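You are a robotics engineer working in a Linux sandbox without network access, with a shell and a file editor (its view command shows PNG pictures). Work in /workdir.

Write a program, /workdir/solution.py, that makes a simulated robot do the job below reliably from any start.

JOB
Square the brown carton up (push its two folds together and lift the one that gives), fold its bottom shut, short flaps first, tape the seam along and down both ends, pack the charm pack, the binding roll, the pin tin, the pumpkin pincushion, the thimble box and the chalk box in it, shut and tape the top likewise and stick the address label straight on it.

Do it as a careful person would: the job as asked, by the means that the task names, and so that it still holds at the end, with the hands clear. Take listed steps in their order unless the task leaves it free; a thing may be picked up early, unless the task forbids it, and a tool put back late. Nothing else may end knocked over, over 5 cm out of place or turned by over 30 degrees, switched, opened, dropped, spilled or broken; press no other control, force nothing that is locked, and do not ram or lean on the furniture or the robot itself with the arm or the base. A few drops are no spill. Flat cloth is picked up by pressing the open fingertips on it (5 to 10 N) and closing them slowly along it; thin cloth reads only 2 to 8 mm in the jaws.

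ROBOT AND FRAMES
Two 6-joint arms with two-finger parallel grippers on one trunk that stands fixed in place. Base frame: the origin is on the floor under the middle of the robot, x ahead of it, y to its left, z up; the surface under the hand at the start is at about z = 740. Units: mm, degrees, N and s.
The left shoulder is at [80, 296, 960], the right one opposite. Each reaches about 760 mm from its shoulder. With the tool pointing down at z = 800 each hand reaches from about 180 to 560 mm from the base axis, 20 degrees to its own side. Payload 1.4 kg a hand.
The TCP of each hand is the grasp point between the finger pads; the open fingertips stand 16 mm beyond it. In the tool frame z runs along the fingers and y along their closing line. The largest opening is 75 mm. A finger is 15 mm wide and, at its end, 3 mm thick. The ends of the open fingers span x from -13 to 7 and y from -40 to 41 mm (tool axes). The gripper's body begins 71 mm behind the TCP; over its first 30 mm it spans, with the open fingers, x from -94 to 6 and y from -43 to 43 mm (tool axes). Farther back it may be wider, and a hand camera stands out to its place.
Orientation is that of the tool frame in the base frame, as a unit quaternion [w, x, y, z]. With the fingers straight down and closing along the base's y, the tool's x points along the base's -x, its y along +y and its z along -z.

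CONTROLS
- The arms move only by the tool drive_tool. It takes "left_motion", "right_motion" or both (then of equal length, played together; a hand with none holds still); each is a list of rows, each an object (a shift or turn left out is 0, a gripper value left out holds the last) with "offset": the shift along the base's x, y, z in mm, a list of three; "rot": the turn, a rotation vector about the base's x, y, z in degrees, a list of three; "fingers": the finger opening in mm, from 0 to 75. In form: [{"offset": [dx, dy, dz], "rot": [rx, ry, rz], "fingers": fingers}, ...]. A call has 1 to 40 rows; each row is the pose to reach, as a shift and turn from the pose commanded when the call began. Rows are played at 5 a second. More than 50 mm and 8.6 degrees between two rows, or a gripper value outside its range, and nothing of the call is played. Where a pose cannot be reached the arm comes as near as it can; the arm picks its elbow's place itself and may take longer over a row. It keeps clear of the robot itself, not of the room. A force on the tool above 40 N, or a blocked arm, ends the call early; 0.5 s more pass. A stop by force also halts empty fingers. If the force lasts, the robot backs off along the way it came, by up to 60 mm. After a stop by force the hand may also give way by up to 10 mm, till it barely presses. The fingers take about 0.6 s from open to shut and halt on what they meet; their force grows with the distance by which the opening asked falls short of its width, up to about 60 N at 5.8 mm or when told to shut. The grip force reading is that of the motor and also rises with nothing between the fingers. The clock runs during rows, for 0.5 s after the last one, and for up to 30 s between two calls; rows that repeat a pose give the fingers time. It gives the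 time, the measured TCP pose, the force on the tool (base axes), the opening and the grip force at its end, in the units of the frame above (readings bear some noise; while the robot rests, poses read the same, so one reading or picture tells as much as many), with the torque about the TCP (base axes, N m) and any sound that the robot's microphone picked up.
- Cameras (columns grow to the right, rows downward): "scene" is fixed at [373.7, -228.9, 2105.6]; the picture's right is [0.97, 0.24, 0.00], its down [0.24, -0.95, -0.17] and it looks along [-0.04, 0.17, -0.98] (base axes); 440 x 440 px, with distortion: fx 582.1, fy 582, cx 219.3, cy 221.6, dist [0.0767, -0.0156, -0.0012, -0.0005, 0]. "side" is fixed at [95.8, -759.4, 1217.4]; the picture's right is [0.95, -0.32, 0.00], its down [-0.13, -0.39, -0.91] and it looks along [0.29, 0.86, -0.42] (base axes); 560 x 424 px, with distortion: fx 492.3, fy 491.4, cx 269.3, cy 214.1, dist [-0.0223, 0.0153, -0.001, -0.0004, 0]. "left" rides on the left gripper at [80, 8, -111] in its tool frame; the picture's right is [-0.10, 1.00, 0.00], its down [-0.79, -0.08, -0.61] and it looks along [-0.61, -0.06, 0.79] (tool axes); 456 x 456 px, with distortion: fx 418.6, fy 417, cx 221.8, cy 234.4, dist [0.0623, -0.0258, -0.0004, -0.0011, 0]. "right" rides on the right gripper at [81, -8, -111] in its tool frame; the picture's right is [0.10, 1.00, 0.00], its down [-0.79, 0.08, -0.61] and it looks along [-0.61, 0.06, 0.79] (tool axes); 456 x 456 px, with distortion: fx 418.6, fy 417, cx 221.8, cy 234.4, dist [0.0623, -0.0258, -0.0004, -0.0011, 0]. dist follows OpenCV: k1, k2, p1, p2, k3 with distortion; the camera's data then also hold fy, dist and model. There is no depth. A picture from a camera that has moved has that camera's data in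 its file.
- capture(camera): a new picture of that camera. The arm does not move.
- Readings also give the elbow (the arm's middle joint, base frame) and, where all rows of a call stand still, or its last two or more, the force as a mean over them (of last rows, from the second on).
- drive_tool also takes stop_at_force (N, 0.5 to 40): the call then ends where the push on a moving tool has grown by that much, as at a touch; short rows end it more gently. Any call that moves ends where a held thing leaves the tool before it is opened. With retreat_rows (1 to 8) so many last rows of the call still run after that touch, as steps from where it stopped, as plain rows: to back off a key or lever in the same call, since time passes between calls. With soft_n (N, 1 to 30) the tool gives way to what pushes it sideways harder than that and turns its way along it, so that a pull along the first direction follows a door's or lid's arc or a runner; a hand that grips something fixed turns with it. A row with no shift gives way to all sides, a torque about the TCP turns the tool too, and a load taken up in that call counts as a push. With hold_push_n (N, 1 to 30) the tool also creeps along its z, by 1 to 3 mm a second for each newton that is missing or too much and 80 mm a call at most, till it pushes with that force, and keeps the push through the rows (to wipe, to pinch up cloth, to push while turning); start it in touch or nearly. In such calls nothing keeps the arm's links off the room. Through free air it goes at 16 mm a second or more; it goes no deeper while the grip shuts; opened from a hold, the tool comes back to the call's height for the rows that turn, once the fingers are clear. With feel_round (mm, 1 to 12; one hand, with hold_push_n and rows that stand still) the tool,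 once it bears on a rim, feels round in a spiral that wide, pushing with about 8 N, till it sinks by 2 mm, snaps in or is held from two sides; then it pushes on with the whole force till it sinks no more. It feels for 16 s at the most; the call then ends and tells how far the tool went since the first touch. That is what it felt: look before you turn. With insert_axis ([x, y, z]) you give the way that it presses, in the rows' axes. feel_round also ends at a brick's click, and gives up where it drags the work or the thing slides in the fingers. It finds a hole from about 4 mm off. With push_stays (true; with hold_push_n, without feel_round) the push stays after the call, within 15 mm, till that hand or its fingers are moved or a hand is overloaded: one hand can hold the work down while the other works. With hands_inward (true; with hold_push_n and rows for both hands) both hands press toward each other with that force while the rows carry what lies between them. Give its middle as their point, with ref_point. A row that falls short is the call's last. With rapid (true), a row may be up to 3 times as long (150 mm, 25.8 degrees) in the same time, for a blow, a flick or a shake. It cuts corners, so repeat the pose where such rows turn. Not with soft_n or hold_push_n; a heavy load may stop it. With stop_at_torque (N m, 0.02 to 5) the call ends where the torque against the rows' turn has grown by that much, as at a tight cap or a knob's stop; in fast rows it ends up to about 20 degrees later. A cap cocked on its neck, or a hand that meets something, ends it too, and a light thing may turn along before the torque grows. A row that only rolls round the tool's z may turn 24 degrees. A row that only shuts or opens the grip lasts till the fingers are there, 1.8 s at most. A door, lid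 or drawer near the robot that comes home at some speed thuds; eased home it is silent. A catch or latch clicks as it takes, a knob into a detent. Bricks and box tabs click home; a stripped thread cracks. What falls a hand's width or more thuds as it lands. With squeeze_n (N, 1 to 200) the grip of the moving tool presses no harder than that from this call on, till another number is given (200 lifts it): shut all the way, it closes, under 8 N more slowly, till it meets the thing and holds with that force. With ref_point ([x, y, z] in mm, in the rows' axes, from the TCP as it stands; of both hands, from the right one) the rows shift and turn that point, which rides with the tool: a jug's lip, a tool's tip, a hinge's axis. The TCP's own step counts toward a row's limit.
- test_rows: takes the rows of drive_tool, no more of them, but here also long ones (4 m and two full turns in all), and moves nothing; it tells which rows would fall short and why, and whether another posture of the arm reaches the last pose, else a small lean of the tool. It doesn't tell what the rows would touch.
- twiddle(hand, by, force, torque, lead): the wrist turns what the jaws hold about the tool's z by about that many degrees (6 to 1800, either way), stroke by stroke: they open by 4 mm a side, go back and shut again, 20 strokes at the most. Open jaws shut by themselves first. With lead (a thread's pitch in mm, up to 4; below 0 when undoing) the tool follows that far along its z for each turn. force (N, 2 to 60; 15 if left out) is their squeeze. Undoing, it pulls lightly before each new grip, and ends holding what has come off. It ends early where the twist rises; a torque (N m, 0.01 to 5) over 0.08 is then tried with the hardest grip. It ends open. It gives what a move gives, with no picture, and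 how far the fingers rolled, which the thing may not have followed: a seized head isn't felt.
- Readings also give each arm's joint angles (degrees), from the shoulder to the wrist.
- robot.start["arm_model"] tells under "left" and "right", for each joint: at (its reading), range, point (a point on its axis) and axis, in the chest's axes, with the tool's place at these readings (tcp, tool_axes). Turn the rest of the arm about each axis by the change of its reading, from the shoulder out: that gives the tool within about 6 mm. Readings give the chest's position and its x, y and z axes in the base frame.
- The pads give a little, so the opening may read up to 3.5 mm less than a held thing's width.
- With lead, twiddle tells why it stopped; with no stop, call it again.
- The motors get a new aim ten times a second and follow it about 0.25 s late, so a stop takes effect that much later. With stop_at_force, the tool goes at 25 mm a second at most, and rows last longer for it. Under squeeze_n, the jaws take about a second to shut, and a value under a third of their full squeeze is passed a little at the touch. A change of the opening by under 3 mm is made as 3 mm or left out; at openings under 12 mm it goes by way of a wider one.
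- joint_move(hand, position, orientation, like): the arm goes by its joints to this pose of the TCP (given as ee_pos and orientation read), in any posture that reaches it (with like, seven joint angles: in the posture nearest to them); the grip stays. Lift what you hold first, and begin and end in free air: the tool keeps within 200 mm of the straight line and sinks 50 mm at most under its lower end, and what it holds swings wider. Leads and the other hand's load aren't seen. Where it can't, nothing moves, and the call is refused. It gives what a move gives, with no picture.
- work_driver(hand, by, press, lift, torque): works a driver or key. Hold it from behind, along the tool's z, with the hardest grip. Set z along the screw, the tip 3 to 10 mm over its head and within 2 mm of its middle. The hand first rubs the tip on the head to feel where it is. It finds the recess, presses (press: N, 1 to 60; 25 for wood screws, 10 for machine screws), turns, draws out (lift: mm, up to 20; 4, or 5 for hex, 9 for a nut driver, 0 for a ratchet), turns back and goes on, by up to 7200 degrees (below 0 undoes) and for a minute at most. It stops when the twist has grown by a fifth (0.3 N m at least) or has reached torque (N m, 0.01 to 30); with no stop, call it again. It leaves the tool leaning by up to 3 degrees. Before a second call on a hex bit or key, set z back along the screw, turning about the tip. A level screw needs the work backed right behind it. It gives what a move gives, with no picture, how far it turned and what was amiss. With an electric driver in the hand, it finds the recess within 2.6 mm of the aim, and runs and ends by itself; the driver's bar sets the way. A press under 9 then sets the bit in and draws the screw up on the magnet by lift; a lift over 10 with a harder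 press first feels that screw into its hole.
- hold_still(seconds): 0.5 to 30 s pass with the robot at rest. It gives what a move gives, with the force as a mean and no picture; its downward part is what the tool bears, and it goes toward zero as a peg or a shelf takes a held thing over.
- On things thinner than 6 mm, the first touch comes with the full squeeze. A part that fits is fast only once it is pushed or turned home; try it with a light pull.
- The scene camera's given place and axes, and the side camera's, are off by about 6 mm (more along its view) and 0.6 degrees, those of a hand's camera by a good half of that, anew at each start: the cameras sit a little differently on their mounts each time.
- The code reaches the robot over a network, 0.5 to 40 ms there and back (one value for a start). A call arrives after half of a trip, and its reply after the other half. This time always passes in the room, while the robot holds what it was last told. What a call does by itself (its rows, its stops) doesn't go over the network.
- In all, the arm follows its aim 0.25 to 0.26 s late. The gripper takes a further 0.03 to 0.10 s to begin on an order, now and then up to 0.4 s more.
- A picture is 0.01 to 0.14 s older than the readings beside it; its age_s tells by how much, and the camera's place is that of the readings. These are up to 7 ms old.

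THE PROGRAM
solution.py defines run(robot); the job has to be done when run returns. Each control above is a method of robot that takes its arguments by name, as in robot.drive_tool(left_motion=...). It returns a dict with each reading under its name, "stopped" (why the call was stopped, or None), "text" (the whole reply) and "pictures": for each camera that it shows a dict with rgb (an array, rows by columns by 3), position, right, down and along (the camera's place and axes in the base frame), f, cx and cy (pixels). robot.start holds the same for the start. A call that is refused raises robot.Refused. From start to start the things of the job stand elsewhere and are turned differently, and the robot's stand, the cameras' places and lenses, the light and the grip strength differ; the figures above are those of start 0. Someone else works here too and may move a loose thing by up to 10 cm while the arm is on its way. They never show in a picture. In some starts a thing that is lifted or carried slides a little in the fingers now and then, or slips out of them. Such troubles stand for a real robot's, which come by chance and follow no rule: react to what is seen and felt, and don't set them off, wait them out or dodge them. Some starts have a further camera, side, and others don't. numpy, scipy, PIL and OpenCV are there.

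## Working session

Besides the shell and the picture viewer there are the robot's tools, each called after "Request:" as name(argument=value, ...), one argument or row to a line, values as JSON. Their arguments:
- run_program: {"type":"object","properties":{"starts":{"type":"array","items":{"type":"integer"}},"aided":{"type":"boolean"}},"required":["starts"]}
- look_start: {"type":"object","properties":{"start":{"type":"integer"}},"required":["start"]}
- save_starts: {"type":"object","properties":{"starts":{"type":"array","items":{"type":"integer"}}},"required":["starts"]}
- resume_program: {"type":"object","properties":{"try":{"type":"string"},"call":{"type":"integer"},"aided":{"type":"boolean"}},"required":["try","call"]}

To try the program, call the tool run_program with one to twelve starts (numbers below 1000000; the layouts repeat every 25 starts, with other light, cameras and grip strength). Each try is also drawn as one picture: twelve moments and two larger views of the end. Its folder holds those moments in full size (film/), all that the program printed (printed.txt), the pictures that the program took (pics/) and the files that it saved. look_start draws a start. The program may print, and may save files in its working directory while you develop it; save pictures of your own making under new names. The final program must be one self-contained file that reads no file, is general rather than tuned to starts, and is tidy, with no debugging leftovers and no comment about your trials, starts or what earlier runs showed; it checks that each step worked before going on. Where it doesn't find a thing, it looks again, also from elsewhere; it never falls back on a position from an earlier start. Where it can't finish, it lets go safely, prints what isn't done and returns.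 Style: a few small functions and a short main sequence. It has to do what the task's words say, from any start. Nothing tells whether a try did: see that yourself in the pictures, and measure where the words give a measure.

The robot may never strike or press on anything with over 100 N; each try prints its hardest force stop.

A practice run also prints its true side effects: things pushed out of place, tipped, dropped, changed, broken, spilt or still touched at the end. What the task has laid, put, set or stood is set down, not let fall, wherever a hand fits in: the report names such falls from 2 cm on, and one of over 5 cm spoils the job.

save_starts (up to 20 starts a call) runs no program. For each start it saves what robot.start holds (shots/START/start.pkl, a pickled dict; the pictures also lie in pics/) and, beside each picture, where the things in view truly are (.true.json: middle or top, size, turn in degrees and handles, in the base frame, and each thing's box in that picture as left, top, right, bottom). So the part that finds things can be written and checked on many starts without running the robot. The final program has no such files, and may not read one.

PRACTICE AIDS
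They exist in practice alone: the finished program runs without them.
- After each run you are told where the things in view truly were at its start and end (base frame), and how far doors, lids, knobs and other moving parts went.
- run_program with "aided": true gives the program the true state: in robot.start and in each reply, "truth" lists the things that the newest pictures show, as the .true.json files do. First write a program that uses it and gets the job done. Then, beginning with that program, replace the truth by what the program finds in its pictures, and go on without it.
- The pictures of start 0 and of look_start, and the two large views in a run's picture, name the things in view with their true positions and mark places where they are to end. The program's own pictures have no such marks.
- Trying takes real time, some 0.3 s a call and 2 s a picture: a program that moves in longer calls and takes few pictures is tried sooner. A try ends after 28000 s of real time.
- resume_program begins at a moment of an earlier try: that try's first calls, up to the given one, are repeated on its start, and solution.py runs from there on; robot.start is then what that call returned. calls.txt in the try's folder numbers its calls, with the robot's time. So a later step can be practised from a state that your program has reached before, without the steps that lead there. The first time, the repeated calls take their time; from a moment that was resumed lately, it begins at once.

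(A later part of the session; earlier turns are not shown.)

```bash
cd /workdir && cat src/goods.py
```

```text
# ---------------------------------------------------------------- picking up and putting down

LIFT = 35 * Z  # so far a thing goes straight up and down, past its neighbours


def over(pose, righting=0):
    """Where a hand hovers before it comes down to a pose; a leaning hand that is righted has that pose better in sight."""
    above = pose + (70 * Z - (50 + 2 * righting) * (X + Y) * pose.R[:, 2])
    return above * Pose(R=rotmat(righting * max(0, -pose.R[2, 0]) * Y))


def grasps(name, lean, askew=0, tilt=0):
    """Tool poses in a thing's frame that hold it by its sides; a positive lean lowers the camera."""
    turn = rotmat(askew * Z) @ rotmat(tilt * X)
    if name == "gun":
        return [Pose((-75, -17, 30), turn @ rotmat(-lean / 2 * Y) @ DOWN)]
    form, size, _ = GOODS[name]
    yaws = range(0, 360, 90 if form is CUBE else 20)
    height = 16 if form is PLUMP else size[2] - abs(tilt) / 4
    return [upright(height * Z, yaw) * Pose(R=turn @ rotmat(-lean * Y) @ DOWN) * Pose((4, 0, -8)) for yaw in yaws]


def thickness(name, grasp):
    """The width of a thing between the fingers."""
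    return BULK[name][0][1][np.abs(grasp.R[:2, 1]).argmax()]


def slant(name, grasp):
    """How much wider a boxy thing is for being taken askew."""
    return 25 * np.abs(grasp.R[:2, 1]).min() * (name == "gun" or GOODS[name][0] is CUBE)


def opening(name, grasp):
    return min(75, thickness(name, grasp) + slant(name, grasp) + 22)


def holds(arm, name, grasp):
    return -11 < arm.width - thickness(name, grasp) < 7 + slant(name, grasp)


def reaching(g, hand, name, frame, grasp, blocks=()):
    """Rates how a hand can take or leave a thing in a frame, with some further blocks in its way."""
    pose = frame * grasp
    for each in (pose, over(pose), pose + LIFT, pose.toward(over(pose), 0.5)):
        yield room(g.arms[hand], each, opening(name, grasp), [*g.blocks(name), *blocks])


def takes(g, name, frame, blocks=()):
    """The ways to take a thing that are within reach, each as a rating, a hand and a grasp."""
    for (askew, tilt), lean, hand in itertools.product(((0, 0), (-12, 0), (12, 0), (0, -12), (0, 12)), range(-30, 61, 10), SIDE):
        for grasp in grasps(name, lean, askew, tilt):
            liking = min(18 - max(lean / 5, -lean / 3) - abs(askew) / 3 - abs(tilt) / 2, 67 - thickness(name, grasp) - slant(name, grasp))
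            if g.arms[hand].margin(frame * grasp) > 0:
                yield min(liking, *reaching(g, hand, name, frame, grasp, blocks)), hand, grasp


def lay_flat(g, name):
    """Turns a good that stands on its edge so far over that it settles on a face."""
    thick, others = GOODS[name][1][2], g.blocks(name)
    middle = g.things[name][0].pose
    half = middle.p[2] - TABLE

    def way(side, camera, beyond, lean):
        edge = Pose(middle * (side * thick / 2 * Z) - half * Z, axes(Z, side * middle.R[:, 2]))
        grasp = tip(vec(-thick / 2, 0, 2 * half - 15), rotmat(lean * X) @ axes(-Z, camera * Y))
        poses = [edge * Pose(R=rotmat(share * (heading((2 * half, thick)) + beyond) * Y)) * grasp for share in (0, 0.5, 1)]
        return [poses[0] * Pose(-45 * Z), *poses, poses[-1] * Pose(-45 * Z)], edge * Pose(half * X)

    def rate(option):
        poses, landing = way(*option[1:])
        yield option[-2] - 8 - abs(option[-1]) / 5
        yield apart(bulk(name, landing), others) + 10
        yield from (room(g.arms[option[0]], pose, thick + 24, others) for pose in poses)

    (hand, *choice), rating = best(itertools.product(SIDE, (1, -1), (1, -1), (27, 15), range(-50, 51, 10)), rate)
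    log("lay flat", hand, *choice, rating)
    check(rating > -6, f"there is no room to lay the {name} flat")
    poses, landing = way(*choice)
    travel(g, hand, poses[0], thick + 24)
    g.move(speed=60, **{hand: poses[1]})
    g.grip(rows=5, squeeze=10, **{hand: 0})
    g.move(speed=40, spin=25, **{hand: poses[2:4]})
    note(g, name, landing)
    g.grip(**{hand: thick + 24})
    g.move(speed=60, **{hand: [poses[4], poses[4] + LIFT]})
    g.frames[name], g.arms[hand].idle = None, True


def whereabouts(g, name):
    """The frame of a thing on the table; a good that is seen from several sides to stand on its edge is first laid flat."""
    for _ in range(4):
        frame = g.frames[name] or locate(g, name)
        if frame.R[2, 2] < 0.9:
            frame = FINDERS[name](g, [view for turn in (-25, 25) for view in look(g, frame.p, SIDE, turn)]) or frame
        if frame.R[2, 2] > 0.9:
            return frame
        lay_flat(g, name)
    raise Failed(f"the {name} does not lie flat")


def hover(g, hand, name, grasp):
    """The pose over a thing that has it best in sight, of those from which the way down is clear."""
    def rate(above):
        yield 3
        yield room(g.arms[hand], above, opening(name, grasp), g.blocks())
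        yield from (room(g.arms[hand], above.toward(pose, share), opening(name, grasp), g.blocks(name)) for share in (0.3, 0.6))

    pose = g.frames[name] * grasp
    return best((over(pose, righting) for righting in (20, 10, 0)), rate)[0]


def approach(g, name, plan):
    """Brings a hand over a thing, until a look from there shows it still in its place; gives the plan for that place."""
    seen = None
    for _ in range(5):
        frame = whereabouts(g, name)
        hand, grasp, *rest = plan(frame)
        park(g, OTHER[hand])
        travel(g, hand, hover(g, hand, name, grasp), opening(name, grasp))
        if seen and seen.gap(frame)[0] < 15:
            return hand, grasp, *rest
        seen, g.frames[name] = frame, FINDERS[name](g, [View(g, "scene"), View(g, hand)])
        g.arms[hand].idle = True
    raise Failed(f"the {name} does not stay where it is seen")


def pick(g, name, plan):
    """Lifts a thing; plan gives the hand, the grasp and anything else for the frame in which it lies."""
    squeeze, weight = (10, 0.4) if name in GOODS else (200, 4.3)
    for _ in range(4):
        hand, grasp, *rest = approach(g, name, plan)
        arm, pose = g.arms[hand], g.frames[name] * grasp
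        g.homes.setdefault(name, g.frames[name])
        g.move(speed=80, **{hand: arm.goal.toward(pose, 0.7)})
        g.move(speed=60, **{hand: pose + arm.lag.clip(-5, 5) * (X + Y)})
        if arm.pose.gap(pose)[0] < 10:
            g.grip(rows=5, squeeze=squeeze, **{hand: 0})
        state(g, "took " + name)
        if holds(arm, name, grasp):
            arm.load = weight, grasp.inv() * np.mean([centre for centre, _ in BULK[name]], 0)
            g.move(speed=80, **{hand: [pose + LIFT, over(pose)]})
        if holds(arm, name, grasp):
            del g.things[name]
            arm.carried, arm.held, arm.idle = (name, grasp), lining(bulk(name, grasp.inv())), True
            return hand, *rest
        let_go(g, hand, opening(name, grasp))
        g.move(**{hand: over(pose)})
        g.frames[name], arm.idle = None, True
    raise Failed(f"the {name} cannot be picked up")


def let_go(g, hand, width):
    arm = g.arms[hand]
    arm.carried, arm.load, arm.held = None, (0.0, np.zeros(3)), np.zeros((0, 4))
    g.move(**{hand: arm.goal})
    g.grip(**{hand: width})


def put(g, hand, frame):
    """Sets what a hand carries down on the table."""
    name, grasp = g.arms[hand].carried
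    travel(g, hand, over(frame * grasp))
    check(holds(g.arms[hand], name, grasp), f"the {name} has slipped out of the fingers")
    g.move(speed=70, **{hand: [frame * grasp + LIFT, frame * grasp]})
    note(g, name, frame)
    let_go(g, hand, opening(name, grasp))
    g.move(**{hand: over(frame * grasp)})
    g.arms[hand].idle = True


def handy(g, name, frame, blocks=()):
    return any(take[0] > 2 for take in takes(g, name, frame, blocks))


def draw_out(g, name):
    """Slides a good that is too hemmed in for a grasp into the open, under the fingertips of one hand, if there is a way."""
    frame, others = g.frames[name], g.blocks(name)
    top, crowding = frame * (GOODS[name][1][2] * Z), min(0, apart(g.things[name], others))
    places = likeliest(np.minimum(clearance(g, others), 75) - away(top) / 3, [0], 6)

    def way(hand, step, lean, turn):
        start = tip(top, attitudes(hand, top, [lean], [turn], [turn])[0])
        return [start * Pose(-35 * Z), start, start + step, start + (step + LIFT)]

    def rate(option):
        hand, step, lean, _ = option
        yield 16 - norm(step) / 20 - lean / 20
        yield from (apart(bulk(name, frame + share * step), others) + 5 - crowding for share in (0.25, 0.5, 0.75, 1))
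        yield from (room(g.arms[hand], pose, 24, others) for pose in way(*option))
        yield 50 * handy(g, name, frame + step)

    option, rating = best(itertools.product(SIDE, [place.p - frame.p for place in places], (15, 25, 35, 44), range(-60, 61, 20)), rate)
    log("draw out", name[:5], *option, rating)
    if rating > 2:
        hand, poses = option[0], way(*option)
        park(g, OTHER[hand])
        travel(g, hand, poses[0], 24)
        g.move(speed=50, **{hand: poses[1]})
        g.move(push={hand: -8 * Z}, **{hand: poses[1]})
        g.move(speed=40, push={hand: pull(poses)}, **{hand: poses[1:3]})
        g.move(speed=80, **{hand: [g.arms[hand].pose, poses[3]]})
        g.arms[hand].idle = True
        note(g, name, frame + option[1])


def shift(g, name, frames):
    """Moves a thing to one of some frames, the best ones first."""
    def plan(frame):
        def rate(option):
            (number, there), (spare, hand, grasp) = option
            yield min(spare, 12 - 8 * number / len(frames))
            yield from reaching(g, hand, name, there, grasp)

        option, rating = best(itertools.product(enumerate(frames), takes(g, name, frame)), rate)
        check(rating > -3, f"there is no room to move the {name}", NoRoom)
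        (_, there), (_, hand, grasp) = option
        log("shift", name[:5], hand[0], np.round(there.p[:2]), rating)
        return hand, grasp, there

    if name in GOODS and not handy(g, name, whereabouts(g, name)):
        draw_out(g, name)
    put(g, *pick(g, name, plan))


def likeliest(liking, yaws, count=12):
    """Frames at the places that are liked best, 24 mm apart."""
    order = np.argsort(-liking[::6, ::6], axis=None)[:count]
    return [upright(place, yaw) for place in GRID[::6, ::6].reshape(-1, 3)[order] for yaw in yaws]


def clear_places(g, name, liking, count):
    """Frames for a good at the places that are liked best, clear of the other things."""
    others = g.blocks(name)
    frames = likeliest(liking - 500 * (clearance(g, others, brink=40) < 42), range(0, 360, 30), count)
    return [frame for frame in frames if apart(bulk(name, frame), others) > 12]


def in_way(g, blocks):
    return [name for name in GOODS if name in g.things and apart(g.things[name], blocks) < 5]


def make_room(g, blocks):
    """Moves goods out of some blocks and from where the standing carton would bar them; tells whether there were any."""
    standing, moved = [Block(g.spot + 87 * Z, (170, 230, 174))], False
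    for name in sorted(set(GOODS) & set(g.things), key=lambda name: g.things[name][0].pose.p[0]):
        barring = name in in_way(g, blocks)
        if barring or not handy(g, name, whereabouts(g, name), standing):
            free = np.min([clearance(g, g.blocks(name) + blocks), away(g.spot.p) - 130, away(g.things["gun"][1].pose.p) - 170], axis=0)
            liking = 3 * np.minimum(free, 56) - np.abs(away(shoulder("left")) - 380) / 4 - away(shoulder("right")) / 10
            frames = clear_places(g, name, liking - 500 * (clearance(g, blocks, brink=40) < 48), 20)
            better = [frame for frame in frames if handy(g, name, frame, standing)]
            with contextlib.suppress(NoRoom):
                shift(g, name, better + [frame for frame in frames if barring and frame not in better])
                moved = True
    return moved


# ---------------------------------------------------------------- packing

STOWAGE = {  # in the order of packing, each good's frame over the middle of the carton's underside
    "charm pack": upright((0, 66, 7), -90), "binding roll": upright((-39, 0, 7)),
    "pin tin": upright((-39, 0, 45)), "pumpkin pincushion": upright((6, 66, 31), -90),
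    "thimble box": upright((14, -59, 7), 90), "chalk box": upright((14, -62, 39), 90)}


def packed(g, name):
    return g.carton is not None and g.carton.foot > 0 and (np.abs(g.carton.rim.inv() * g.frames[name].p)[:2] < (72, 102)).all()


def stowing(g, name):
    """A good's way down from the rim frame, as deep as the right hand fits into the carton, and the lean of the grasp for that."""
    def frames(drop, turn, inset, tilt):
        frame = STOWAGE[name] * upright((inset, 0, drop - g.carton.height), turn)
        above = Pose(frame * vec(2, 0, 95 - frame.p[2]), rotmat(-tilt * Y) @ frame.R)
        return [frame.toward(above, share) for share in (1, 0.6, 0.3, 0)]

    def rate(option):
        drop, lean, turn, inset, tilt = option
        yield 7 - drop / 3 - abs(turn) / 20 - abs(inset) / 8 + (lean - tilt) / 30
        grasp, way = grasps(name, lean)[0], [g.carton.rim * frame for frame in frames(drop, turn, inset, tilt)]
        yield from (room(g.right, frame * grasp, thickness(name, grasp) + 10, g.blocks(name)) for frame in way[::-1])
        yield apart(bulk(name, way[-1] + 10 * Z), g.things["carton"])

    options = itertools.product(range(0, 41, 2), range(0, -16, -3), (0, -10, 10, -20, 20), (0, -2, 3, 6), (0, 15))
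    (drop, lean, *rest), rating = best(options, rate)
    log("stow", name[:5], drop, lean, *rest, rating)
    check(rating > -3, f"there is no room for the {name} in the carton")
    return frames(drop, *rest), lean


def fetch(g, name, lean):
    """Picks a good up with the right hand leaning so; where it lies too far off for that, it is first moved nearer."""
    def rated(frame):
        options = [grasp for grasp in grasps(name, lean) if thickness(name, grasp) < 60]
        return best(options, lambda grasp: reaching(g, "right", name, frame, grasp))

    def plan(frame):
        grasp, rating = rated(frame)
        check(rating > -3, f"there is no room to grasp the {name}")
        return "right", grasp

    for _ in range(3):
        if rated(whereabouts(g, name))[1] > 2:
            break
        free = np.minimum(clearance(g, g.blocks(name), brink=4), clearance(g, g.things["carton"], brink=100) - 20)
        liking = 5 * np.minimum(free, 55) - np.maximum(away(shoulder("right")), 390) - away(g.frames[name].p) / 4
        shift(g, name, sorted(clear_places(g, name, liking, 40), key=lambda frame: -min(8, rated(frame)[1])))
    pick(g, name, plan)


def pack(g, name):
    """Sets a good down in its place in the carton."""
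    if g.frames[name] and packed(g, name):
        return
    bring_back(g)
    way, lean = stowing(g, name)
    fetch(g, name, lean)
    rim, grasp = track(g, g.carton, hands=["left"], skew=0).rim, grasps(name, lean)[0]
    park(g, "left")
    travel(g, "right", rim * way[0] * grasp)
    g.move(speed=70, right=[rim * frame * grasp + -4 * Z for frame in way])
    state(g, "stowed %s" % np.round(g.right.lag), show=())
    check(holds(g.right, name, grasp) and g.right.lag[2] > -15, f"the {name} does not go into the carton")
    note(g, name, rim * STOWAGE[name] + -g.carton.height * Z)
    let_go(g, "right", thickness(name, grasp) + 10)
    g.move(speed=100, right=[rim * frame * grasp for frame in way[::-1]])
    g.right.idle = True


# ---------------------------------------------------------------- the label

def see_label(g, frame, droop=0):
    """How the label lies off a frame, or hangs down from its pinched end by an angle there; None if no look shows that clearly."""
    def shape(numbers):
        hanging = Pose(-30 * X, rotmat((droop + numbers[3]) * Y)) * Pose(30 * X)
        return [frame * hanging * upright((*numbers[:2], 0), numbers[2]) * part(CUBE, 0, (90, 56, 0.4))]

    for turn in (0, 40, -40):
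        numbers, contrast = fit(look(g, frame.p, ["right"], turn), WHITE, shape, np.zeros(4), (12, 12, 10, droop / 4))
        state(g, "label %s %.2f" % (numbers, contrast), show=("address label",))
        if contrast > 0.4 and norm(numbers[:2]) < 25:
            return upright((*numbers[:2], 0), numbers[2])


def pinch(pitch, turn, camera):
    """The left hand on the free end of the label, in the label's frame."""
    return tip(-30 * X, rotmat(pitch * Y) @ rotmat(turn * Z) @ axes(X, camera * Y))


def peel_label(g, place):
    """Peels the label off its feeder with the left hand and holds it over its place; gives that hold, in its frame."""
    label, laying = locate(g, "label") + 75 * Z, 38

    def rate(option):
        pitch, turn, camera = option
        yield 13 - (abs(turn) + abs(pitch - 26)) / 6
        for pose, width in ((label * pinch(*option), 20), (place * pinch(laying, turn, camera) + 4 * Z, 8)):
            yield room(g.left, pose, width, g.blocks("label", "carton"), g.things["label"] + g.things["carton"])

    (pitch, *way), rating = best(itertools.product((18, 26, 34, 42), range(-60, 61, 10), (-1, 1)), rate)
    log("pinch", pitch, *way, rating)
    check(rating > -3, "there is no room to take the label")
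    peel, hold = pinch(pitch, *way), pinch(laying, *way)
    travel(g, "left", label * peel * Pose(-35 * Z), 12 + pitch / 2)
    g.move(speed=40, left=label * peel)
    g.grip(rows=4, squeeze=15, left=0)
    g.move(speed=25, left=[label * Pose(shift) * peel for shift in ((-10, 0, 15), (-20, 0, 70))])
    g.left.held = vec((0, 0, 45, 30), (0, 0, 75, 30))
    travel(g, "left", place * hold + 90 * Z)
    g.left.held = np.zeros((0, 4))
    slid = see_label(g, place + 90 * Z, laying + 6)
    check(slid or not see_label(g, label), "the label has stayed on its feeder")
    return slid.inv() * hold if slid and np.any(slid.gap(Pose()) > vec(18, 6)) else hold


def stick_label(g):
    """Lays the label lengthwise on the middle of the near flap and presses it on."""
    carton = track(g, g.carton, skew=0)
    place = carton.rim * upright((-34, 0, 2), -90)

    def dab(x, y, height):
        return tip(place * vec(x, y, height), carton.leaning(20, 25))

    hold = peel_label(g, place)
    g.move(speed=50, left=place * hold + 4 * Z)
    travel(g, "right", dab(36, 0, 45), 0)
    for x, y in ((36, 0), (0, 0), (-34, 0), *itertools.product((-34, 0, 34), (-18, 18))):
        g.move(speed=80, right=[dab(x, y, 20), dab(x, y, 1)])
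        g.move(push=dict(right=-8 * Z), right=dab(x, y, 1))
        if not g.left.idle:
            state(g, "dab", True, show=("address label",))
            g.grip(left=8)
            g.move(speed=30, left=g.left.goal + place.R @ (-45, 0, 5))
            park(g, "left")
        g.move(speed=80, right=[dab(x, y, 1), dab(x, y, 20)])
    laid = see_label(g, track(g, carton, skew=0).rim * carton.rim.inv() * place)
    check(laid, "the label is not on the carton")
    check(laid.gap(Pose())[1] < 6, "the label lies askew", Spoilt)
```

```bash
cd /workdir && cat src/base.py
```

```text
"""Squares up a flat carton, shuts and tapes its bottom, packs six goods, shuts and tapes its top and labels it.

The arms and cameras are first calibrated against each other. Every step then looks at the work, picks
hand poses that keep clear of everything, acts, and checks the outcome. Units: mm, degrees, N and s.
"""
import contextlib
import dataclasses
import functools
import itertools
import math
import re

import cv2
import numpy as np
from scipy.spatial.distance import cdist
from scipy.spatial.transform import Rotation

TABLE = 740.0
X, Y, Z = np.eye(3)
FINGERTIPS = 16 * Z  # in tool axes
SIDE = {"left": 1.0, "right": -1.0}
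OTHER = {"left": "right", "right": "left"}
LIMITS = np.array([[-148, 173], [-88, 118], [20, 175], [-88, 88], [2, 178], [-118, 118]], float)
SAG = np.array([0, 0.055, 0.07, 0.3, 0.9, 0])  # degrees for each N m at a joint
PLAY = 0.1  # degrees of slack either way in the first joint
FRICTION = np.array([0.3, 0.7, 0.7, 0.07, 0.03, 0.03])  # N m
STIFFNESS = np.radians([80, 80, 80, 10, 10, 10])  # N m for each degree that a motor trails its aim


class Failed(Exception):
    """A step could not be done."""


class NoRoom(Failed):
    """A thing was left where it is, for want of room."""


class Spoilt(Failed):
    """A step has gone wrong in a way that another try cannot mend."""


def check(condition, trouble, kind=Failed):
    if not condition:
        raise kind(trouble)


# ---------------------------------------------------------------- geometry

def vec(*a):
    return np.array(a, float)


def norm(v):
    return float(np.linalg.norm(v))


def unit(v):
    return np.asarray(v, float) / norm(v)


def wrap(deg, period=360.0):
    return (deg + period / 2) % period - period / 2


def cos(deg):
    return np.cos(np.radians(deg))


def sin(deg):
    return np.sin(np.radians(deg))


def heading(v):
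    return math.degrees(math.atan2(v[1], v[0]))


def rotmat(v):
    return cv2.Rodrigues(np.radians(np.asarray(v, float)))[0]


def rotvec(R):
    return np.degrees(Rotation.from_matrix(R).as_rotvec())


class Pose:
    """A place and an orientation; pose * pose chains them and pose * points moves points."""

    def __init__(self, p=(0, 0, 0), R=None):
        self.p = np.array(p, float)
        self.R = np.eye(3) if R is None else R

    def __mul__(self, other):
        if isinstance(other, Pose):
            return Pose(self.p + self.R @ other.p, self.R @ other.R)
        return np.asarray(other, float) @ self.R.T + self.p

    def __add__(self, shift):
        return Pose(self.p + shift, self.R)

    def inv(self):
        return Pose(-self.R.T @ self.p, self.R.T)

    def toward(self, other, share):
        return Pose(self.p + share * (other.p - self.p), rotmat(share * rotvec(other.R @ self.R.T)) @ self.R)

    def gap(self, other):
        """Millimetres and degrees to another pose."""
        return norm(other.p - self.p), norm(rotvec(other.R @ self.R.T))


def axes(along, camera_side):
    """Tool axes with the fingers along one direction and the camera toward another."""
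    z = unit(along)
    x = unit(camera_side - z * np.dot(camera_side, z))
    return np.column_stack([x, np.cross(z, x), z])


DOWN = axes(-Z, -X)


# ---------------------------------------------------------------- arm model

def shoulder(hand):
    return vec(60, 300 * SIDE[hand], 960)


def joints(hand, pose):
    """Joint angles for a pose, and by how many degrees they keep inside their ranges."""
    s, R = SIDE[hand], pose.R
    w = pose.p - 166.3 * R[:, 2] - 44.0 * R[:, 0] - shoulder(hand)
    az = math.atan2(w[1], w[0])
    c, n = math.cos(az), math.sin(az)
    A = np.array([[c, n, 0], [-n, c, 0], [0, 0, 1]]) @ R
    yaw = math.asin(max(-1.0, min(1.0, A[1, 2])))
    pitch = math.atan2(-A[2, 2], A[0, 2])
    roll = math.atan2(A[1, 0], A[1, 1])
    r = math.hypot(w[0], w[1]) - 20 - 74 * math.cos(pitch)
    h = w[2] + 74 * math.sin(pitch)
    reach = math.hypot(r, h)
    d = min(max(reach, 20.0), 516.0)
    lift = math.atan2(r, h) - math.acos((264 ** 2 + d * d - 252.24 ** 2) / (528 * d))
    elbow = math.pi - math.acos((264 ** 2 + 252.24 ** 2 - d * d) / (528 * 252.24)) + 0.24017
    q = np.degrees([-s * az, lift, elbow, pitch + math.pi / 2 - lift - elbow,
                    math.pi / 2 + s * yaw, -s * roll])
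    return q, min((q - LIMITS[:, 0]).min(), (LIMITS[:, 1] - q).min(), 515 - reach)


def forward(hand, q):
    """The tool's pose at these joint angles, and each joint's point and axis."""
    s = SIDE[hand]
    links = ((shoulder(hand), -s * Z, q[0]), (20 * X, Y, q[1]), (264 * Z, Y, q[2] - 90),
             (vec(245, 0, 60), Y, q[3]), (74 * X, s * Z, q[4] - 90), (0 * X, -s * X, q[5]))
    p, R, points, hinges = np.zeros(3), np.eye(3), [], []
    for shift, axis, angle in links:
        p = p + R @ shift
        points.append(p)
        hinges.append(R @ axis)
        R = R @ rotmat(axis * angle)
    tool = Pose(p + R @ vec(166.3, 0, -44), R @ np.column_stack([-Z, Y, X]))
    return tool, np.array(points), np.array(hinges)


def sag(hand, q):
    """How far each joint gives under the arm's own weight."""
    tool, P, A = forward(hand, q)
    centres = np.array([(P[1] + P[2]) / 2, (P[2] + P[3]) / 2, P[4], P[4] + 20 * tool.R[:, 2], P[4] + 80 * tool.R[:, 2]])
    weights = vec(1.3, 0.9, 0.45, 0.35, 0.6) * 9.81e-3
    moments = np.array([weights[max(j - 1, 0):] @ (centres[max(j - 1, 0):] - P[j]) for j in range(6)])
    return SAG * (moments[:, 0] * A[:, 1] - moments[:, 1] * A[:, 0])


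def subdivide(hands, a, b):
    """Even steps between two sets of joint angles, each short enough for one row."""
    count, haste = 0.5, 2
    while haste > 1:
        count = math.ceil(count * haste)
        steps = np.linspace(a, b, count + 1)
        ways = [[forward(hand, q[k])[0] for q in steps] for k, hand in enumerate(hands)]
        haste = np.max([p.gap(q) / vec(44, 7.6) for way in ways for p, q in zip(way, way[1:])])
    return steps[1:]


class Arm:
    """One arm, with the errors between what its motors read and where it truly is."""

    def __init__(self, name):
        self.name = name
        self.motors = np.zeros(6)
        self.errors = np.zeros(15)  # joint offsets, base shift, camera shift, camera turn
        self.push = np.zeros(3)  # the force that the tool is to exert
        self.point = FINGERTIPS  # where on the tool it does so
        self.carried = None  # the name of what it carries, and the grasp
        self.load = (0.0, np.zeros(3))  # the weight carried, and where on the tool
        self.held = np.zeros((0, 4))  # balls that fill what is carried, in tool axes
        self.idle = True  # whether it may be sent out of the other arm's way
        self.astray = False  # whether a stop has left its aim known only roughly

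    def true(self, q):
        return forward(self.name, q + self.errors[:6] + sag(self.name, q))[0] + self.errors[6:9]

    def angles(self, pose):
        q = joints(self.name, pose + -self.errors[6:9])[0] - self.errors[:6]
        return q - sag(self.name, q)

    def command(self, pose, push):
        """The motor angles to aim at for the soft arm to stand at a pose while it pushes, short of aiming into the robot's body."""
        q = self.angles(pose)
        tool, P, A = forward(self.name, q)
        moments = np.cross(tool * self.point - P, push) + np.cross(tool * self.load[1] - P, Z * self.load[0])
        torques = (moments * A).sum(1) / 1000
        for share in (1, 0.9, 0.8, 0.7, 0.6, 0.5):
            aim = np.clip(q + share * (torques / STIFFNESS + torques * SAG), *LIMITS.T)
            if not push.any() or off_body(self, aim) > -2:
                break
        return aim

    def give(self, way):
        """The millimetres that the working point yields to a newton in a direction."""
        tool, P, A = forward(self.name, self.angles(self.goal))
        return (np.cross(A, tool * self.point - P) @ way) ** 2 @ np.radians(1 / STIFFNESS) / 1000

    @property
    def lag(self):
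        return self.goal * self.point - self.pose * self.point

    def margin(self, pose):
        q, room = joints(self.name, pose + -self.errors[6:9])
        q = q - self.errors[:6]
        return min(room, (q - LIMITS[:, 0]).min(), (LIMITS[:, 1] - q).min(), (q[2] - 35) / 2)

    def update(self, reply):
        w, x, y, z = reply[self.name + "_orientation"]
        self.read = Pose(reply[self.name + "_ee_pos"], Rotation.from_quat([x, y, z, w]).as_matrix())
        q = joints(self.name, self.read)[0]
        self.motors = vec(np.clip(self.motors[0], q[0] - PLAY, q[0] + PLAY), *q[1:])
        self.width = reply[self.name + "_gripper_width"]

    @property
    def q(self):
        """The joint angles, less what the joints give under the tool's push."""
        torques = STIFFNESS * (joints(self.name, self.aim)[0] - self.motors)
        return self.motors - SAG * (torques - np.clip(torques, -FRICTION, FRICTION))

    @property
    def pose(self):
        return self.true(self.q)


class Rig:
    """The robot, driven in true poses."""

    def __init__(self, robot):
        self.robot = robot
        self.left, self.right = Arm("left"), Arm("right")
        self.arms = {"left": self.left, "right": self.right}
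        self.errors = np.zeros(6)  # shift and turn of the scene camera
        self.greens = {}  # the table's tints in each camera
        self.things = {}  # the blocks that each known thing fills
        self.frames = {}  # where each was last seen
        self.homes = {}  # and where it was first picked up
        self.carton = None
        self.doubts = ()  # how else the carton may be
        self.spot = None  # the frame on the table in which the carton is worked on
        self.table = None  # a map of the table
        self.note(robot.start)
        for arm in self.arms.values():
            arm.aim = arm.read
            arm.goal = arm.pose

    def blocks(self, *but):
        return [b for name, blocks in self.things.items() if name not in but for b in blocks]

    def note(self, reply):
        self.reply = reply
        for arm in self.arms.values():
            arm.update(reply)

    def play(self, tracks, fingers=None, **options):
        """Plays a list of (pose, push) for each hand, easing in and out."""
        arms = [self.arms[name] for name in tracks]
        stations = [[joints(arm.name, arm.aim)[0]] + [arm.command(*row) for row in tracks[arm.name]] for arm in arms]
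        stations = np.array(stations).swapaxes(0, 1)
        for arm in arms:
            arm.idle = False
        steps = [stations[0]] + [q for a, b in zip(stations, stations[1:]) for q in subdivide(list(tracks), a, b)]
        for first in range(0, len(steps) - 1, 38):
            q = np.pad(steps[first:first + 39], ((1, 2), (0, 0), (0, 0)), "edge")
            aims = [[forward(name, a)[0] for a in (q[:-2, k] + q[1:-1, k] + q[2:, k]) / 3] for k, name in enumerate(tracks)]
            for arm, poses in zip(arms, aims):
                rows = [{"offset": (a.p - arm.aim.p).tolist(), "rot": rotvec(a.R @ arm.aim.R.T).tolist()} for a in poses]
                if fingers and arm.name in fingers:
                    rows[0]["fingers"] = float(fingers[arm.name])
                options[arm.name + "_motion"] = rows
            self.note(self.robot.drive_tool(**options))
            short = re.search(r"as far as the arm can: rows? (\d+)", self.reply["text"])
            if self.reply["stopped"]:
                self.break_off({arm: arm.read for arm in self.arms.values()}, self.reply["stopped"])
            if short:
                self.break_off({arm: [arm.aim, *poses][int(short[1]) - 1] for arm, poses in zip(arms, aims)}, "out of reach")
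            for arm, poses in zip(arms, aims):
                arm.aim, (arm.goal, arm.push) = poses[-1], tracks[arm.name][-1]

    def break_off(self, aims, why):
        """Notes where a call that ended early has left the arms aimed."""
        for arm, aim in aims.items():
            arm.aim, arm.astray = aim, True
            arm.goal, arm.push = arm.pose, np.zeros(3)
        raise Failed(f"a move ended early: {why}")

    def settle(self, arm):
        """Tells an arm in free air its aim outright, so that rows count from a known pose again."""
        x, y, z, w = Rotation.from_matrix(arm.aim.R).as_quat()
        with contextlib.suppress(self.robot.Refused):
            self.note(self.robot.joint_move(hand=arm.name, position=arm.aim.p.tolist(), orientation=[w, x, y, z]))
            arm.astray = False

    def move(self, speed=150, spin=36, fingers=None, push=None, rest=0, **goals):
        """Moves the hands in straight lines through their waypoints, in step; a new push builds up on the first leg."""
        ways = {name: goals.pop(name) for name in SIDE if name in goals}
        ways = {name: [self.arms[name].goal] + (w if isinstance(w, list) else [w]) for name, w in ways.items()}
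        pushes = {name: (self.arms[name].push, (push or {}).get(name, np.zeros(3))) for name in ways}
        tracks = {name: [] for name in ways}
        for k in range(1, max(map(len, ways.values()))):
            legs = {name: (w[min(k - 1, len(w) - 1)], w[min(k, len(w) - 1)]) for name, w in ways.items()}
            far, angle = np.max([a.gap(b) for a, b in legs.values()], axis=0)
            change = max(norm(b - a) for a, b in pushes.values()) if k == 1 else 0
            rows = max(1, math.ceil(5 * max(far / speed, angle / spin) + change / 4 - 0.01))
            for name, (a, b) in legs.items():
                old, new = pushes[name]
                tracks[name] += [(a.toward(b, s), new if k > 1 else old + s * (new - old)) for s in np.arange(1, rows + 1) / rows]
        self.play({name: t + t[-1:] * rest for name, t in tracks.items()}, fingers, **goals)

    def lead(self, hand, poses, ways=None, near=4):
        """Leads a hand through poses against a spring, pushing each way as hard as it takes."""
        arm = self.arms[hand]
        force = norm(arm.push)
        for pose, way in zip(poses, ways or itertools.repeat(-Z)):
            for _ in range(6):
                self.move(speed=60, push={hand: force * way}, **{hand: pose})
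                lag = arm.lag @ way
                force = np.clip(force + 1.5 * lag / (arm.give(way) + 0.3), 0, 14)
                if abs(lag) < near:
                    break
            check(lag < 14, "something is in a hand's way")

    def wait(self, seconds):
        self.note(self.robot.hold_still(seconds=seconds))

    def grip(self, rows=2, squeeze=None, **widths):
        options = {} if squeeze is None else {"squeeze_n": squeeze}
        self.play({name: [(self.arms[name].goal, self.arms[name].push)] * rows for name in widths}, widths, **options)
```

```bash
cd /workdir && cat src/tape.py src/main.py; ls runs/113_start249 runs/113_start249/pics | head -60; tail -40 runs/113_start249/calls.txt | cut -c1-200
```

```text
# ---------------------------------------------------------------- taping

TAPING = Pose((-52, -17, 30), axes(vec(sin(10), 0, -cos(10)), X))  # the grasp of the gun, with the camera over its roll
ROLLER = vec(141, -50, 29)


def heard(g, sound):
    return re.search(rf"\b{sound}\b", g.reply["text"]) is not None


def turn_gun(g):
    """Lays the gun down beside the work spot, turned so that the right hand can grasp it for taping."""
    def slack(frame):
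        yield g.right.margin(frame * TAPING) - 3
        yield apart(bulk("gun", frame), work_space(g))
        yield from reaching(g, "right", "gun", frame, TAPING)

    def rate(frame):
        yield 14 - np.dot(gun.gap(frame), (1 / 40, 1 / 60))
        yield from slack(frame)
        yield 50 * on_table(g, frame * vec((-50, 0, 0), (30, 70, 0), (30, -60, 0))) - 30
        yield apart(bulk("gun", frame), g.blocks("gun")) - 8
        yield best(ways, lambda way: itertools.chain(way[:1], reaching(g, way[1], "gun", frame, way[2])))[1]

    for _ in range(3):
        gun = whereabouts(g, "gun")
        if min(slack(gun)) > -3:
            return
        ways = list(takes(g, "gun", gun))
        frames = [upright(gun.p + (x, y, 0), yaw) for x in range(-160, 121, 20) for y in range(-140, 101, 20) for yaw in range(0, 121, 8)]
        frame, rating = best(frames, rate)
        check(rating > -3, "there is no room to turn the gun")
        log("rest", np.round(frame.p - gun.p)[:2], heading(frame.R[:, 0]), rating)
        shift(g, "gun", [frame])
    raise Failed("the gun cannot be grasped for taping")


def rolling(rim, along, height, turn):
    """The right hand with the gun's roller over the seam; a positive turn lets the handle trail, a little to the near side."""
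    past_elbow = np.clip(heading(rim.inv() * shoulder("left")) - 88, 0, 12)
    R = rotmat(np.interp(turn, (-54, 0, 42), (past_elbow, 0, -5)) * Z) @ rotmat(turn * X) @ np.column_stack([-Z, -Y, -X])
    return rim * Pose((0, along, height), R) * Pose(-ROLLER) * TAPING


def roll(g, stations, ahead=0, down=0, speed=40):
    """Takes the roller through some stations with a push, which the left hand backs along the seam; tells whether tape came off."""
    arm, rim = g.right, g.carton.rim
    push, poses = vec(0, ahead, -down), [rolling(rim, *station) for station in stations]
    pushes = dict(right=rim.R @ push, left=g.left.push * Z - 0.7 * ahead * rim.R[:, 1])
    target, steered, ripped = poses[-1] * arm.point, (push == 0) * vec(ahead >= 0, 1, 1), False
    for _ in range(4):
        g.move(speed=speed, spin=25, push=pushes, right=poses, left=g.left.goal)
        ripped, miss = ripped or heard(g, "rip"), (target - arm.pose * arm.point) @ rim.R
        log("roll", stations[-1], np.round(-miss), np.round(g.reply["right_wrist_force"] @ rim.R))
        check(norm(miss) < 35, "the roller has left its way")
        if norm(miss * steered) < 4.5:
            break
        poses = [arm.goal + rim.R @ (0.9 * miss * steered)]
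    return ripped


def bear_down(g, force):
    """Holds the carton to the table with the left hand, pressing lightly at first to feel that it is there."""
    for push in (max(6, -g.left.push[2]), force):
        g.move(push=dict(left=-push * Z), left=g.left.goal)
        check(norm(g.left.lag) < 16, "the left hand finds no hold on the carton")


def lift_off(g):
    """Takes the left hand off the carton, parting the fingers first so that their tips come free of the card."""
    g.move(left=g.left.goal)
    g.grip(left=36)
    g.move(left=g.left.goal + g.carton.rim.R @ (0, 32, 28))
    park(g, "left")


def hold_seam(g):
    """Presses both long flaps shut with the left hand, a fingertip on each."""
    def pose(height, lean=50):
        return tip(g.carton.rim * vec(0, 40, height), g.carton.leaning(-88, lean))

    ajar = min(g.carton.flaps[::2]) < 70
    travel(g, "left", pose(75), 75)
    for height, width in ((40, 58), (26, 36), (13, 28), (5, 28)):
        g.lead("left", [pose(height)], near=5)
        state(g, "seam %.0f" % norm(g.left.push))
        check(height > 20 or not ajar or norm(g.left.push) > 2, "the fingers have missed the flaps")
        g.grip(left=width)
    steepest = max((pose(5, lean) for lean in range(32, 45, 3)), key=lambda steep: min(0, g.left.margin(steep)))
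    g.move(push=dict(left=g.left.push - 3 * Z), left=steepest)
    bear_down(g, 17)
    state(g, "seam held", True)
    believe(g, g.carton.but(flaps=(90,) * 4), g.carton.but(flaps=(52, 87) * 2))


def hold_aside(g):
    """Holds the carton down on the far side of the seam, clear of the gun's way over its left end."""
    rim, blocks = g.carton.rim, g.things["carton"]
    way = [arm_balls(g.right, rolling(rim, *station), 22) for station in ((60, 14, -54), (115, 14, -54), (113, -45, -54), (120, -45, -35))]
    way = [np.concatenate(column) for column in zip(*way)]
    options = [tip(rim * vec(46, 62, 3), R) for R in attitudes("left", rim.p, range(20, 66, 9), range(-90, 16, 15)) if sticks(R, Z)]

    def rate(pose):
        yield g.left.margin(pose * Pose(-25 * Z) + 10 * Z) + 5
        yield joints("left", pose)[0][2] - 60  # a bent elbow stays clear of the gun's handle
        yield room(g.left, pose, 0, (), blocks)
        yield between([column[16:] for column in arm_balls(g.left, pose, 0)], way)

    pose, _ = best(options, rate)
    log("aside", pose.R[:, 2] @ rim.R * 10, _)
    travel(g, "left", pose * Pose(-25 * Z) + 10 * Z, 0)
    g.move(speed=50, left=pose)
    bear_down(g, 12)


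def lay_tape(g):
    """Rolls tape up the right end of the carton, along the seam and down the left end, and cuts it; tells whether all of it stuck."""
    travel(g, "right", rolling(g.carton.rim, -140, -20, 42))
    roll(g, [(-122, -42, 42)], speed=60)
    stuck = [roll(g, [(-116, -43, 42), (-116, -41, 42), (-116, -11, 42)], ahead=6.5, speed=20)]
    state(g, "wall", True)
    believe(g, g.carton.but(rim=g.carton.rim * Pose(-g.right.lag @ g.carton.rim.R * Y / 2)), *g.doubts)
    roll(g, [(-119, -10, 42), (-118, 10, 35), (-105, 19, 20), (-90, 17, 5)])
    stuck.append(roll(g, [(-86, 13, 5), (-58, 13, 5)], ahead=1, down=7, speed=30))
    state(g, "mid", True)
    lift_off(g)
    roll(g, [(10, 13, -10), (50, 14, -54)], down=7, speed=30)
    hold_aside(g)
    stuck.append(roll(g, [(92, 14, -54)], down=7))
    state(g, "end", True)
    roll(g, [(98, 16, -54), (113, 16, -54), (122, 10, -54)])
    roll(g, [(123, -10, -54)])
    stuck.append(roll(g, [(115, -10, -54), (115, -12, -54), (115, -43, -54)], ahead=-7, speed=20))
    state(g, "down", True)
    for turn in (-45, -35, -25, -15):
        g.move(spin=25, push=dict(right=g.right.push), right=rolling(g.carton.rim, 115, -44, turn))
        if heard(g, "snap"):
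            break
    roll(g, [(117, -44, turn), (140, -44, turn)])
    state(g, "taped %s" % stuck, True)
    lift_off(g)
    return all(stuck)


def tape(g):
    """Tapes the folded flaps at the rim shut, and lays the gun down where it was taken from."""
    bring_back(g)
    turn_gun(g)
    pick(g, "gun", lambda frame: ("right", TAPING))
    g.right.point = TAPING.inv() * ROLLER
    track(g, g.carton, hands=["left"], skew=1)
    hold_seam(g)
    stuck = lay_tape(g)
    g.right.point = FINGERTIPS
    put(g, "right", g.frames["gun"])
    flaps = track(g, g.carton, *g.doubts, skew=1).flaps
    check(stuck and min(flaps) > 75, "the tape does not hold")


# ---------------------------------------------------------------- the job

TRIES = 5


def free_hand(g, hand):
    """Takes a hand off the work, and lays down what it carries or looks for what it has lost."""
    arm, carried = g.arms[hand], g.arms[hand].carried
    arm.point = FINGERTIPS
    if carried and holds(arm, *carried):
        g.move(speed=80, **{hand: arm.goal + max(30, TABLE + 240 - arm.goal.p[2]) * Z})
        return put(g, hand, g.frames[carried[0]])
    if carried:
        name, fallen = carried[0], arm.goal * carried[1].inv()
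        note(g, name, placed((*fallen.p[:2], heading(fallen.R[:, 0]))))
        g.frames[name] = g.frames[name] if packed(g, name) else None
    let_go(g, hand, min(75, arm.width + 20))
    g.move(speed=80, **{hand: [arm.goal * Pose(-45 * Z), arm.goal * Pose(-45 * Z) + 40 * Z]})
    park(g, hand)


def recover(g):
    """Frees both hands after some trouble, and looks where things are now."""
        g.move(left=g.left.pose, right=g.right.pose)
    for hand in ("left", "right", "left"):
            if g.arms[hand].goal.gap(PARK[hand])[0] > 20 or g.arms[hand].carried:
                free_hand(g, hand)
        if g.carton:
            track(g, g.carton, *g.doubts, trust=0)


def attempt(g, step, *details):
    """Tries a step a few times; tells whether it has worked."""
    for _ in range(TRIES):
        try:
            log("STEP", DEV.n, step.__name__, *details)
            step(g, *details)
            return True
        except Exception as trouble:
            log("TROUBLE", trouble, "" if isinstance(trouble, Failed) else __import__("traceback").format_exc()[-400:])
            print("Trouble:", trouble)
            recover(g)
            if isinstance(trouble, Spoilt):
                break
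    return False


def return_gun(g):
    """Puts the tape gun back where it was found, as nearly as the carton lets it."""
    def rate(place):
        return min(8, apart(bulk("gun", place), g.things["carton"])) - np.dot(place.gap(home), (1 / 4, 1 / 3))

    home = g.homes.get("gun")
    if home and np.any(locate(g, "gun").gap(home) > vec(30, 15)):
        offsets = itertools.product(range(-26, 27, 13), range(-26, 27, 13), (0, -12, 12))
        shift(g, "gun", [max((home * upright((x, y, 0), turn) for x, y, turn in offsets), key=rate)])
        check(np.all(locate(g, "gun").gap(home) < vec(45, 22)), "the gun is not back in its place")


SHUTTING = [(fold_short_flap, LEFT), (fold_short_flap, RIGHT), (fold_long_flap, FAR), (fold_long_flap, NEAR)]
JOB = {"find the things": [(get_ready,)],
       "square the carton up": [(open_flat,), (square_up,)],
       "fold the bottom shut": [(turn_gun,), (stand_up,), *SHUTTING],
       "tape the bottom": [(tape,)],
       "turn the carton over": [(lay_down,), (stand_up,)],
       **{f"pack the {name}": [(pack, name)] for name in STOWAGE},
       "fold the top shut": SHUTTING,
       "tape the top": [(tape,)],
       "stick the label on": [(stick_label,)]}


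def run(robot):
    g, to_do = Rig(robot), list(JOB)
    while to_do and all(attempt(g, *step) for step in JOB[to_do[0]]):
        to_do.pop(0)
    for words, step in (("put the tape gun back", return_gun), ("take the hands out of the way", park)):
        if not attempt(g, step):
            to_do.append(words)
    print("Not done: " + "; ".join(to_do) if to_do else "The job is done.")
runs/113_start249:
calls.txt
film
film.png
pics
printed.txt
solution.py

runs/113_start249/pics:
000_left.json
000_left.png
000_right.json
000_right.png
000_scene.json
000_scene.png
000_side.json
000_side.png
002_scene.json
002_scene.png
005_left.json
005_left.png
008_right.json
008_right.png
011_left.json
011_left.png
013_right.json
013_right.png
017_left.json
017_left.png
019_right.json
019_right.png
023_left.json
023_left.png
025_right.json
025_right.png
029_left.json
029_left.png
031_right.json
031_right.png
035_left.json
035_left.png
037_right.json
037_right.png
041_left.json
041_left.png
043_right.json
043_right.png
047_left.json
047_left.png
049_right.json
049_right.png
054_left.json
054_left.png
070_right.json
070_right.png
087_left.json
087_left.png
090_right.json
090_right.png
091_scene.json
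897 1268.5 s drive_tool
898 1270.3 s drive_tool
899 1270.3 s capture
900 1271.4 s hold_still
901 1271.4 s capture
902 1273.2 s drive_tool
903 1274.9 s drive_tool
904 1276.5 s drive_tool
905 1277.6 s drive_tool
906 1278.9 s drive_tool
907 1280.5 s drive_tool
908 1282.3 s drive_tool
909 1283.3 s hold_still
910 1283.3 s capture
911 1283.4 s capture
912 1285.7 s drive_tool
913 1287.4 s drive_tool
914 1287.4 s capture
915 1288.5 s hold_still
916 1288.5 s capture
917 1290.3 s drive_tool
918 1292.0 s drive_tool
919 1293.5 s drive_tool
920 1294.7 s drive_tool
921 1296.0 s drive_tool
922 1297.5 s drive_tool
923 1298.8 s drive_tool
924 1299.9 s drive_tool
925 1301.7 s drive_tool
926 1303.8 s drive_tool
927 1306.0 s drive_tool
928 1310.8 s drive_tool
929 1311.9 s hold_still
930 1311.9 s capture
931 1315.4 s drive_tool
932 1316.5 s hold_still
933 1316.5 s capture
934 1316.5 s capture
935 1322.7 s drive_tool
936 1326.1 s drive_tool
```

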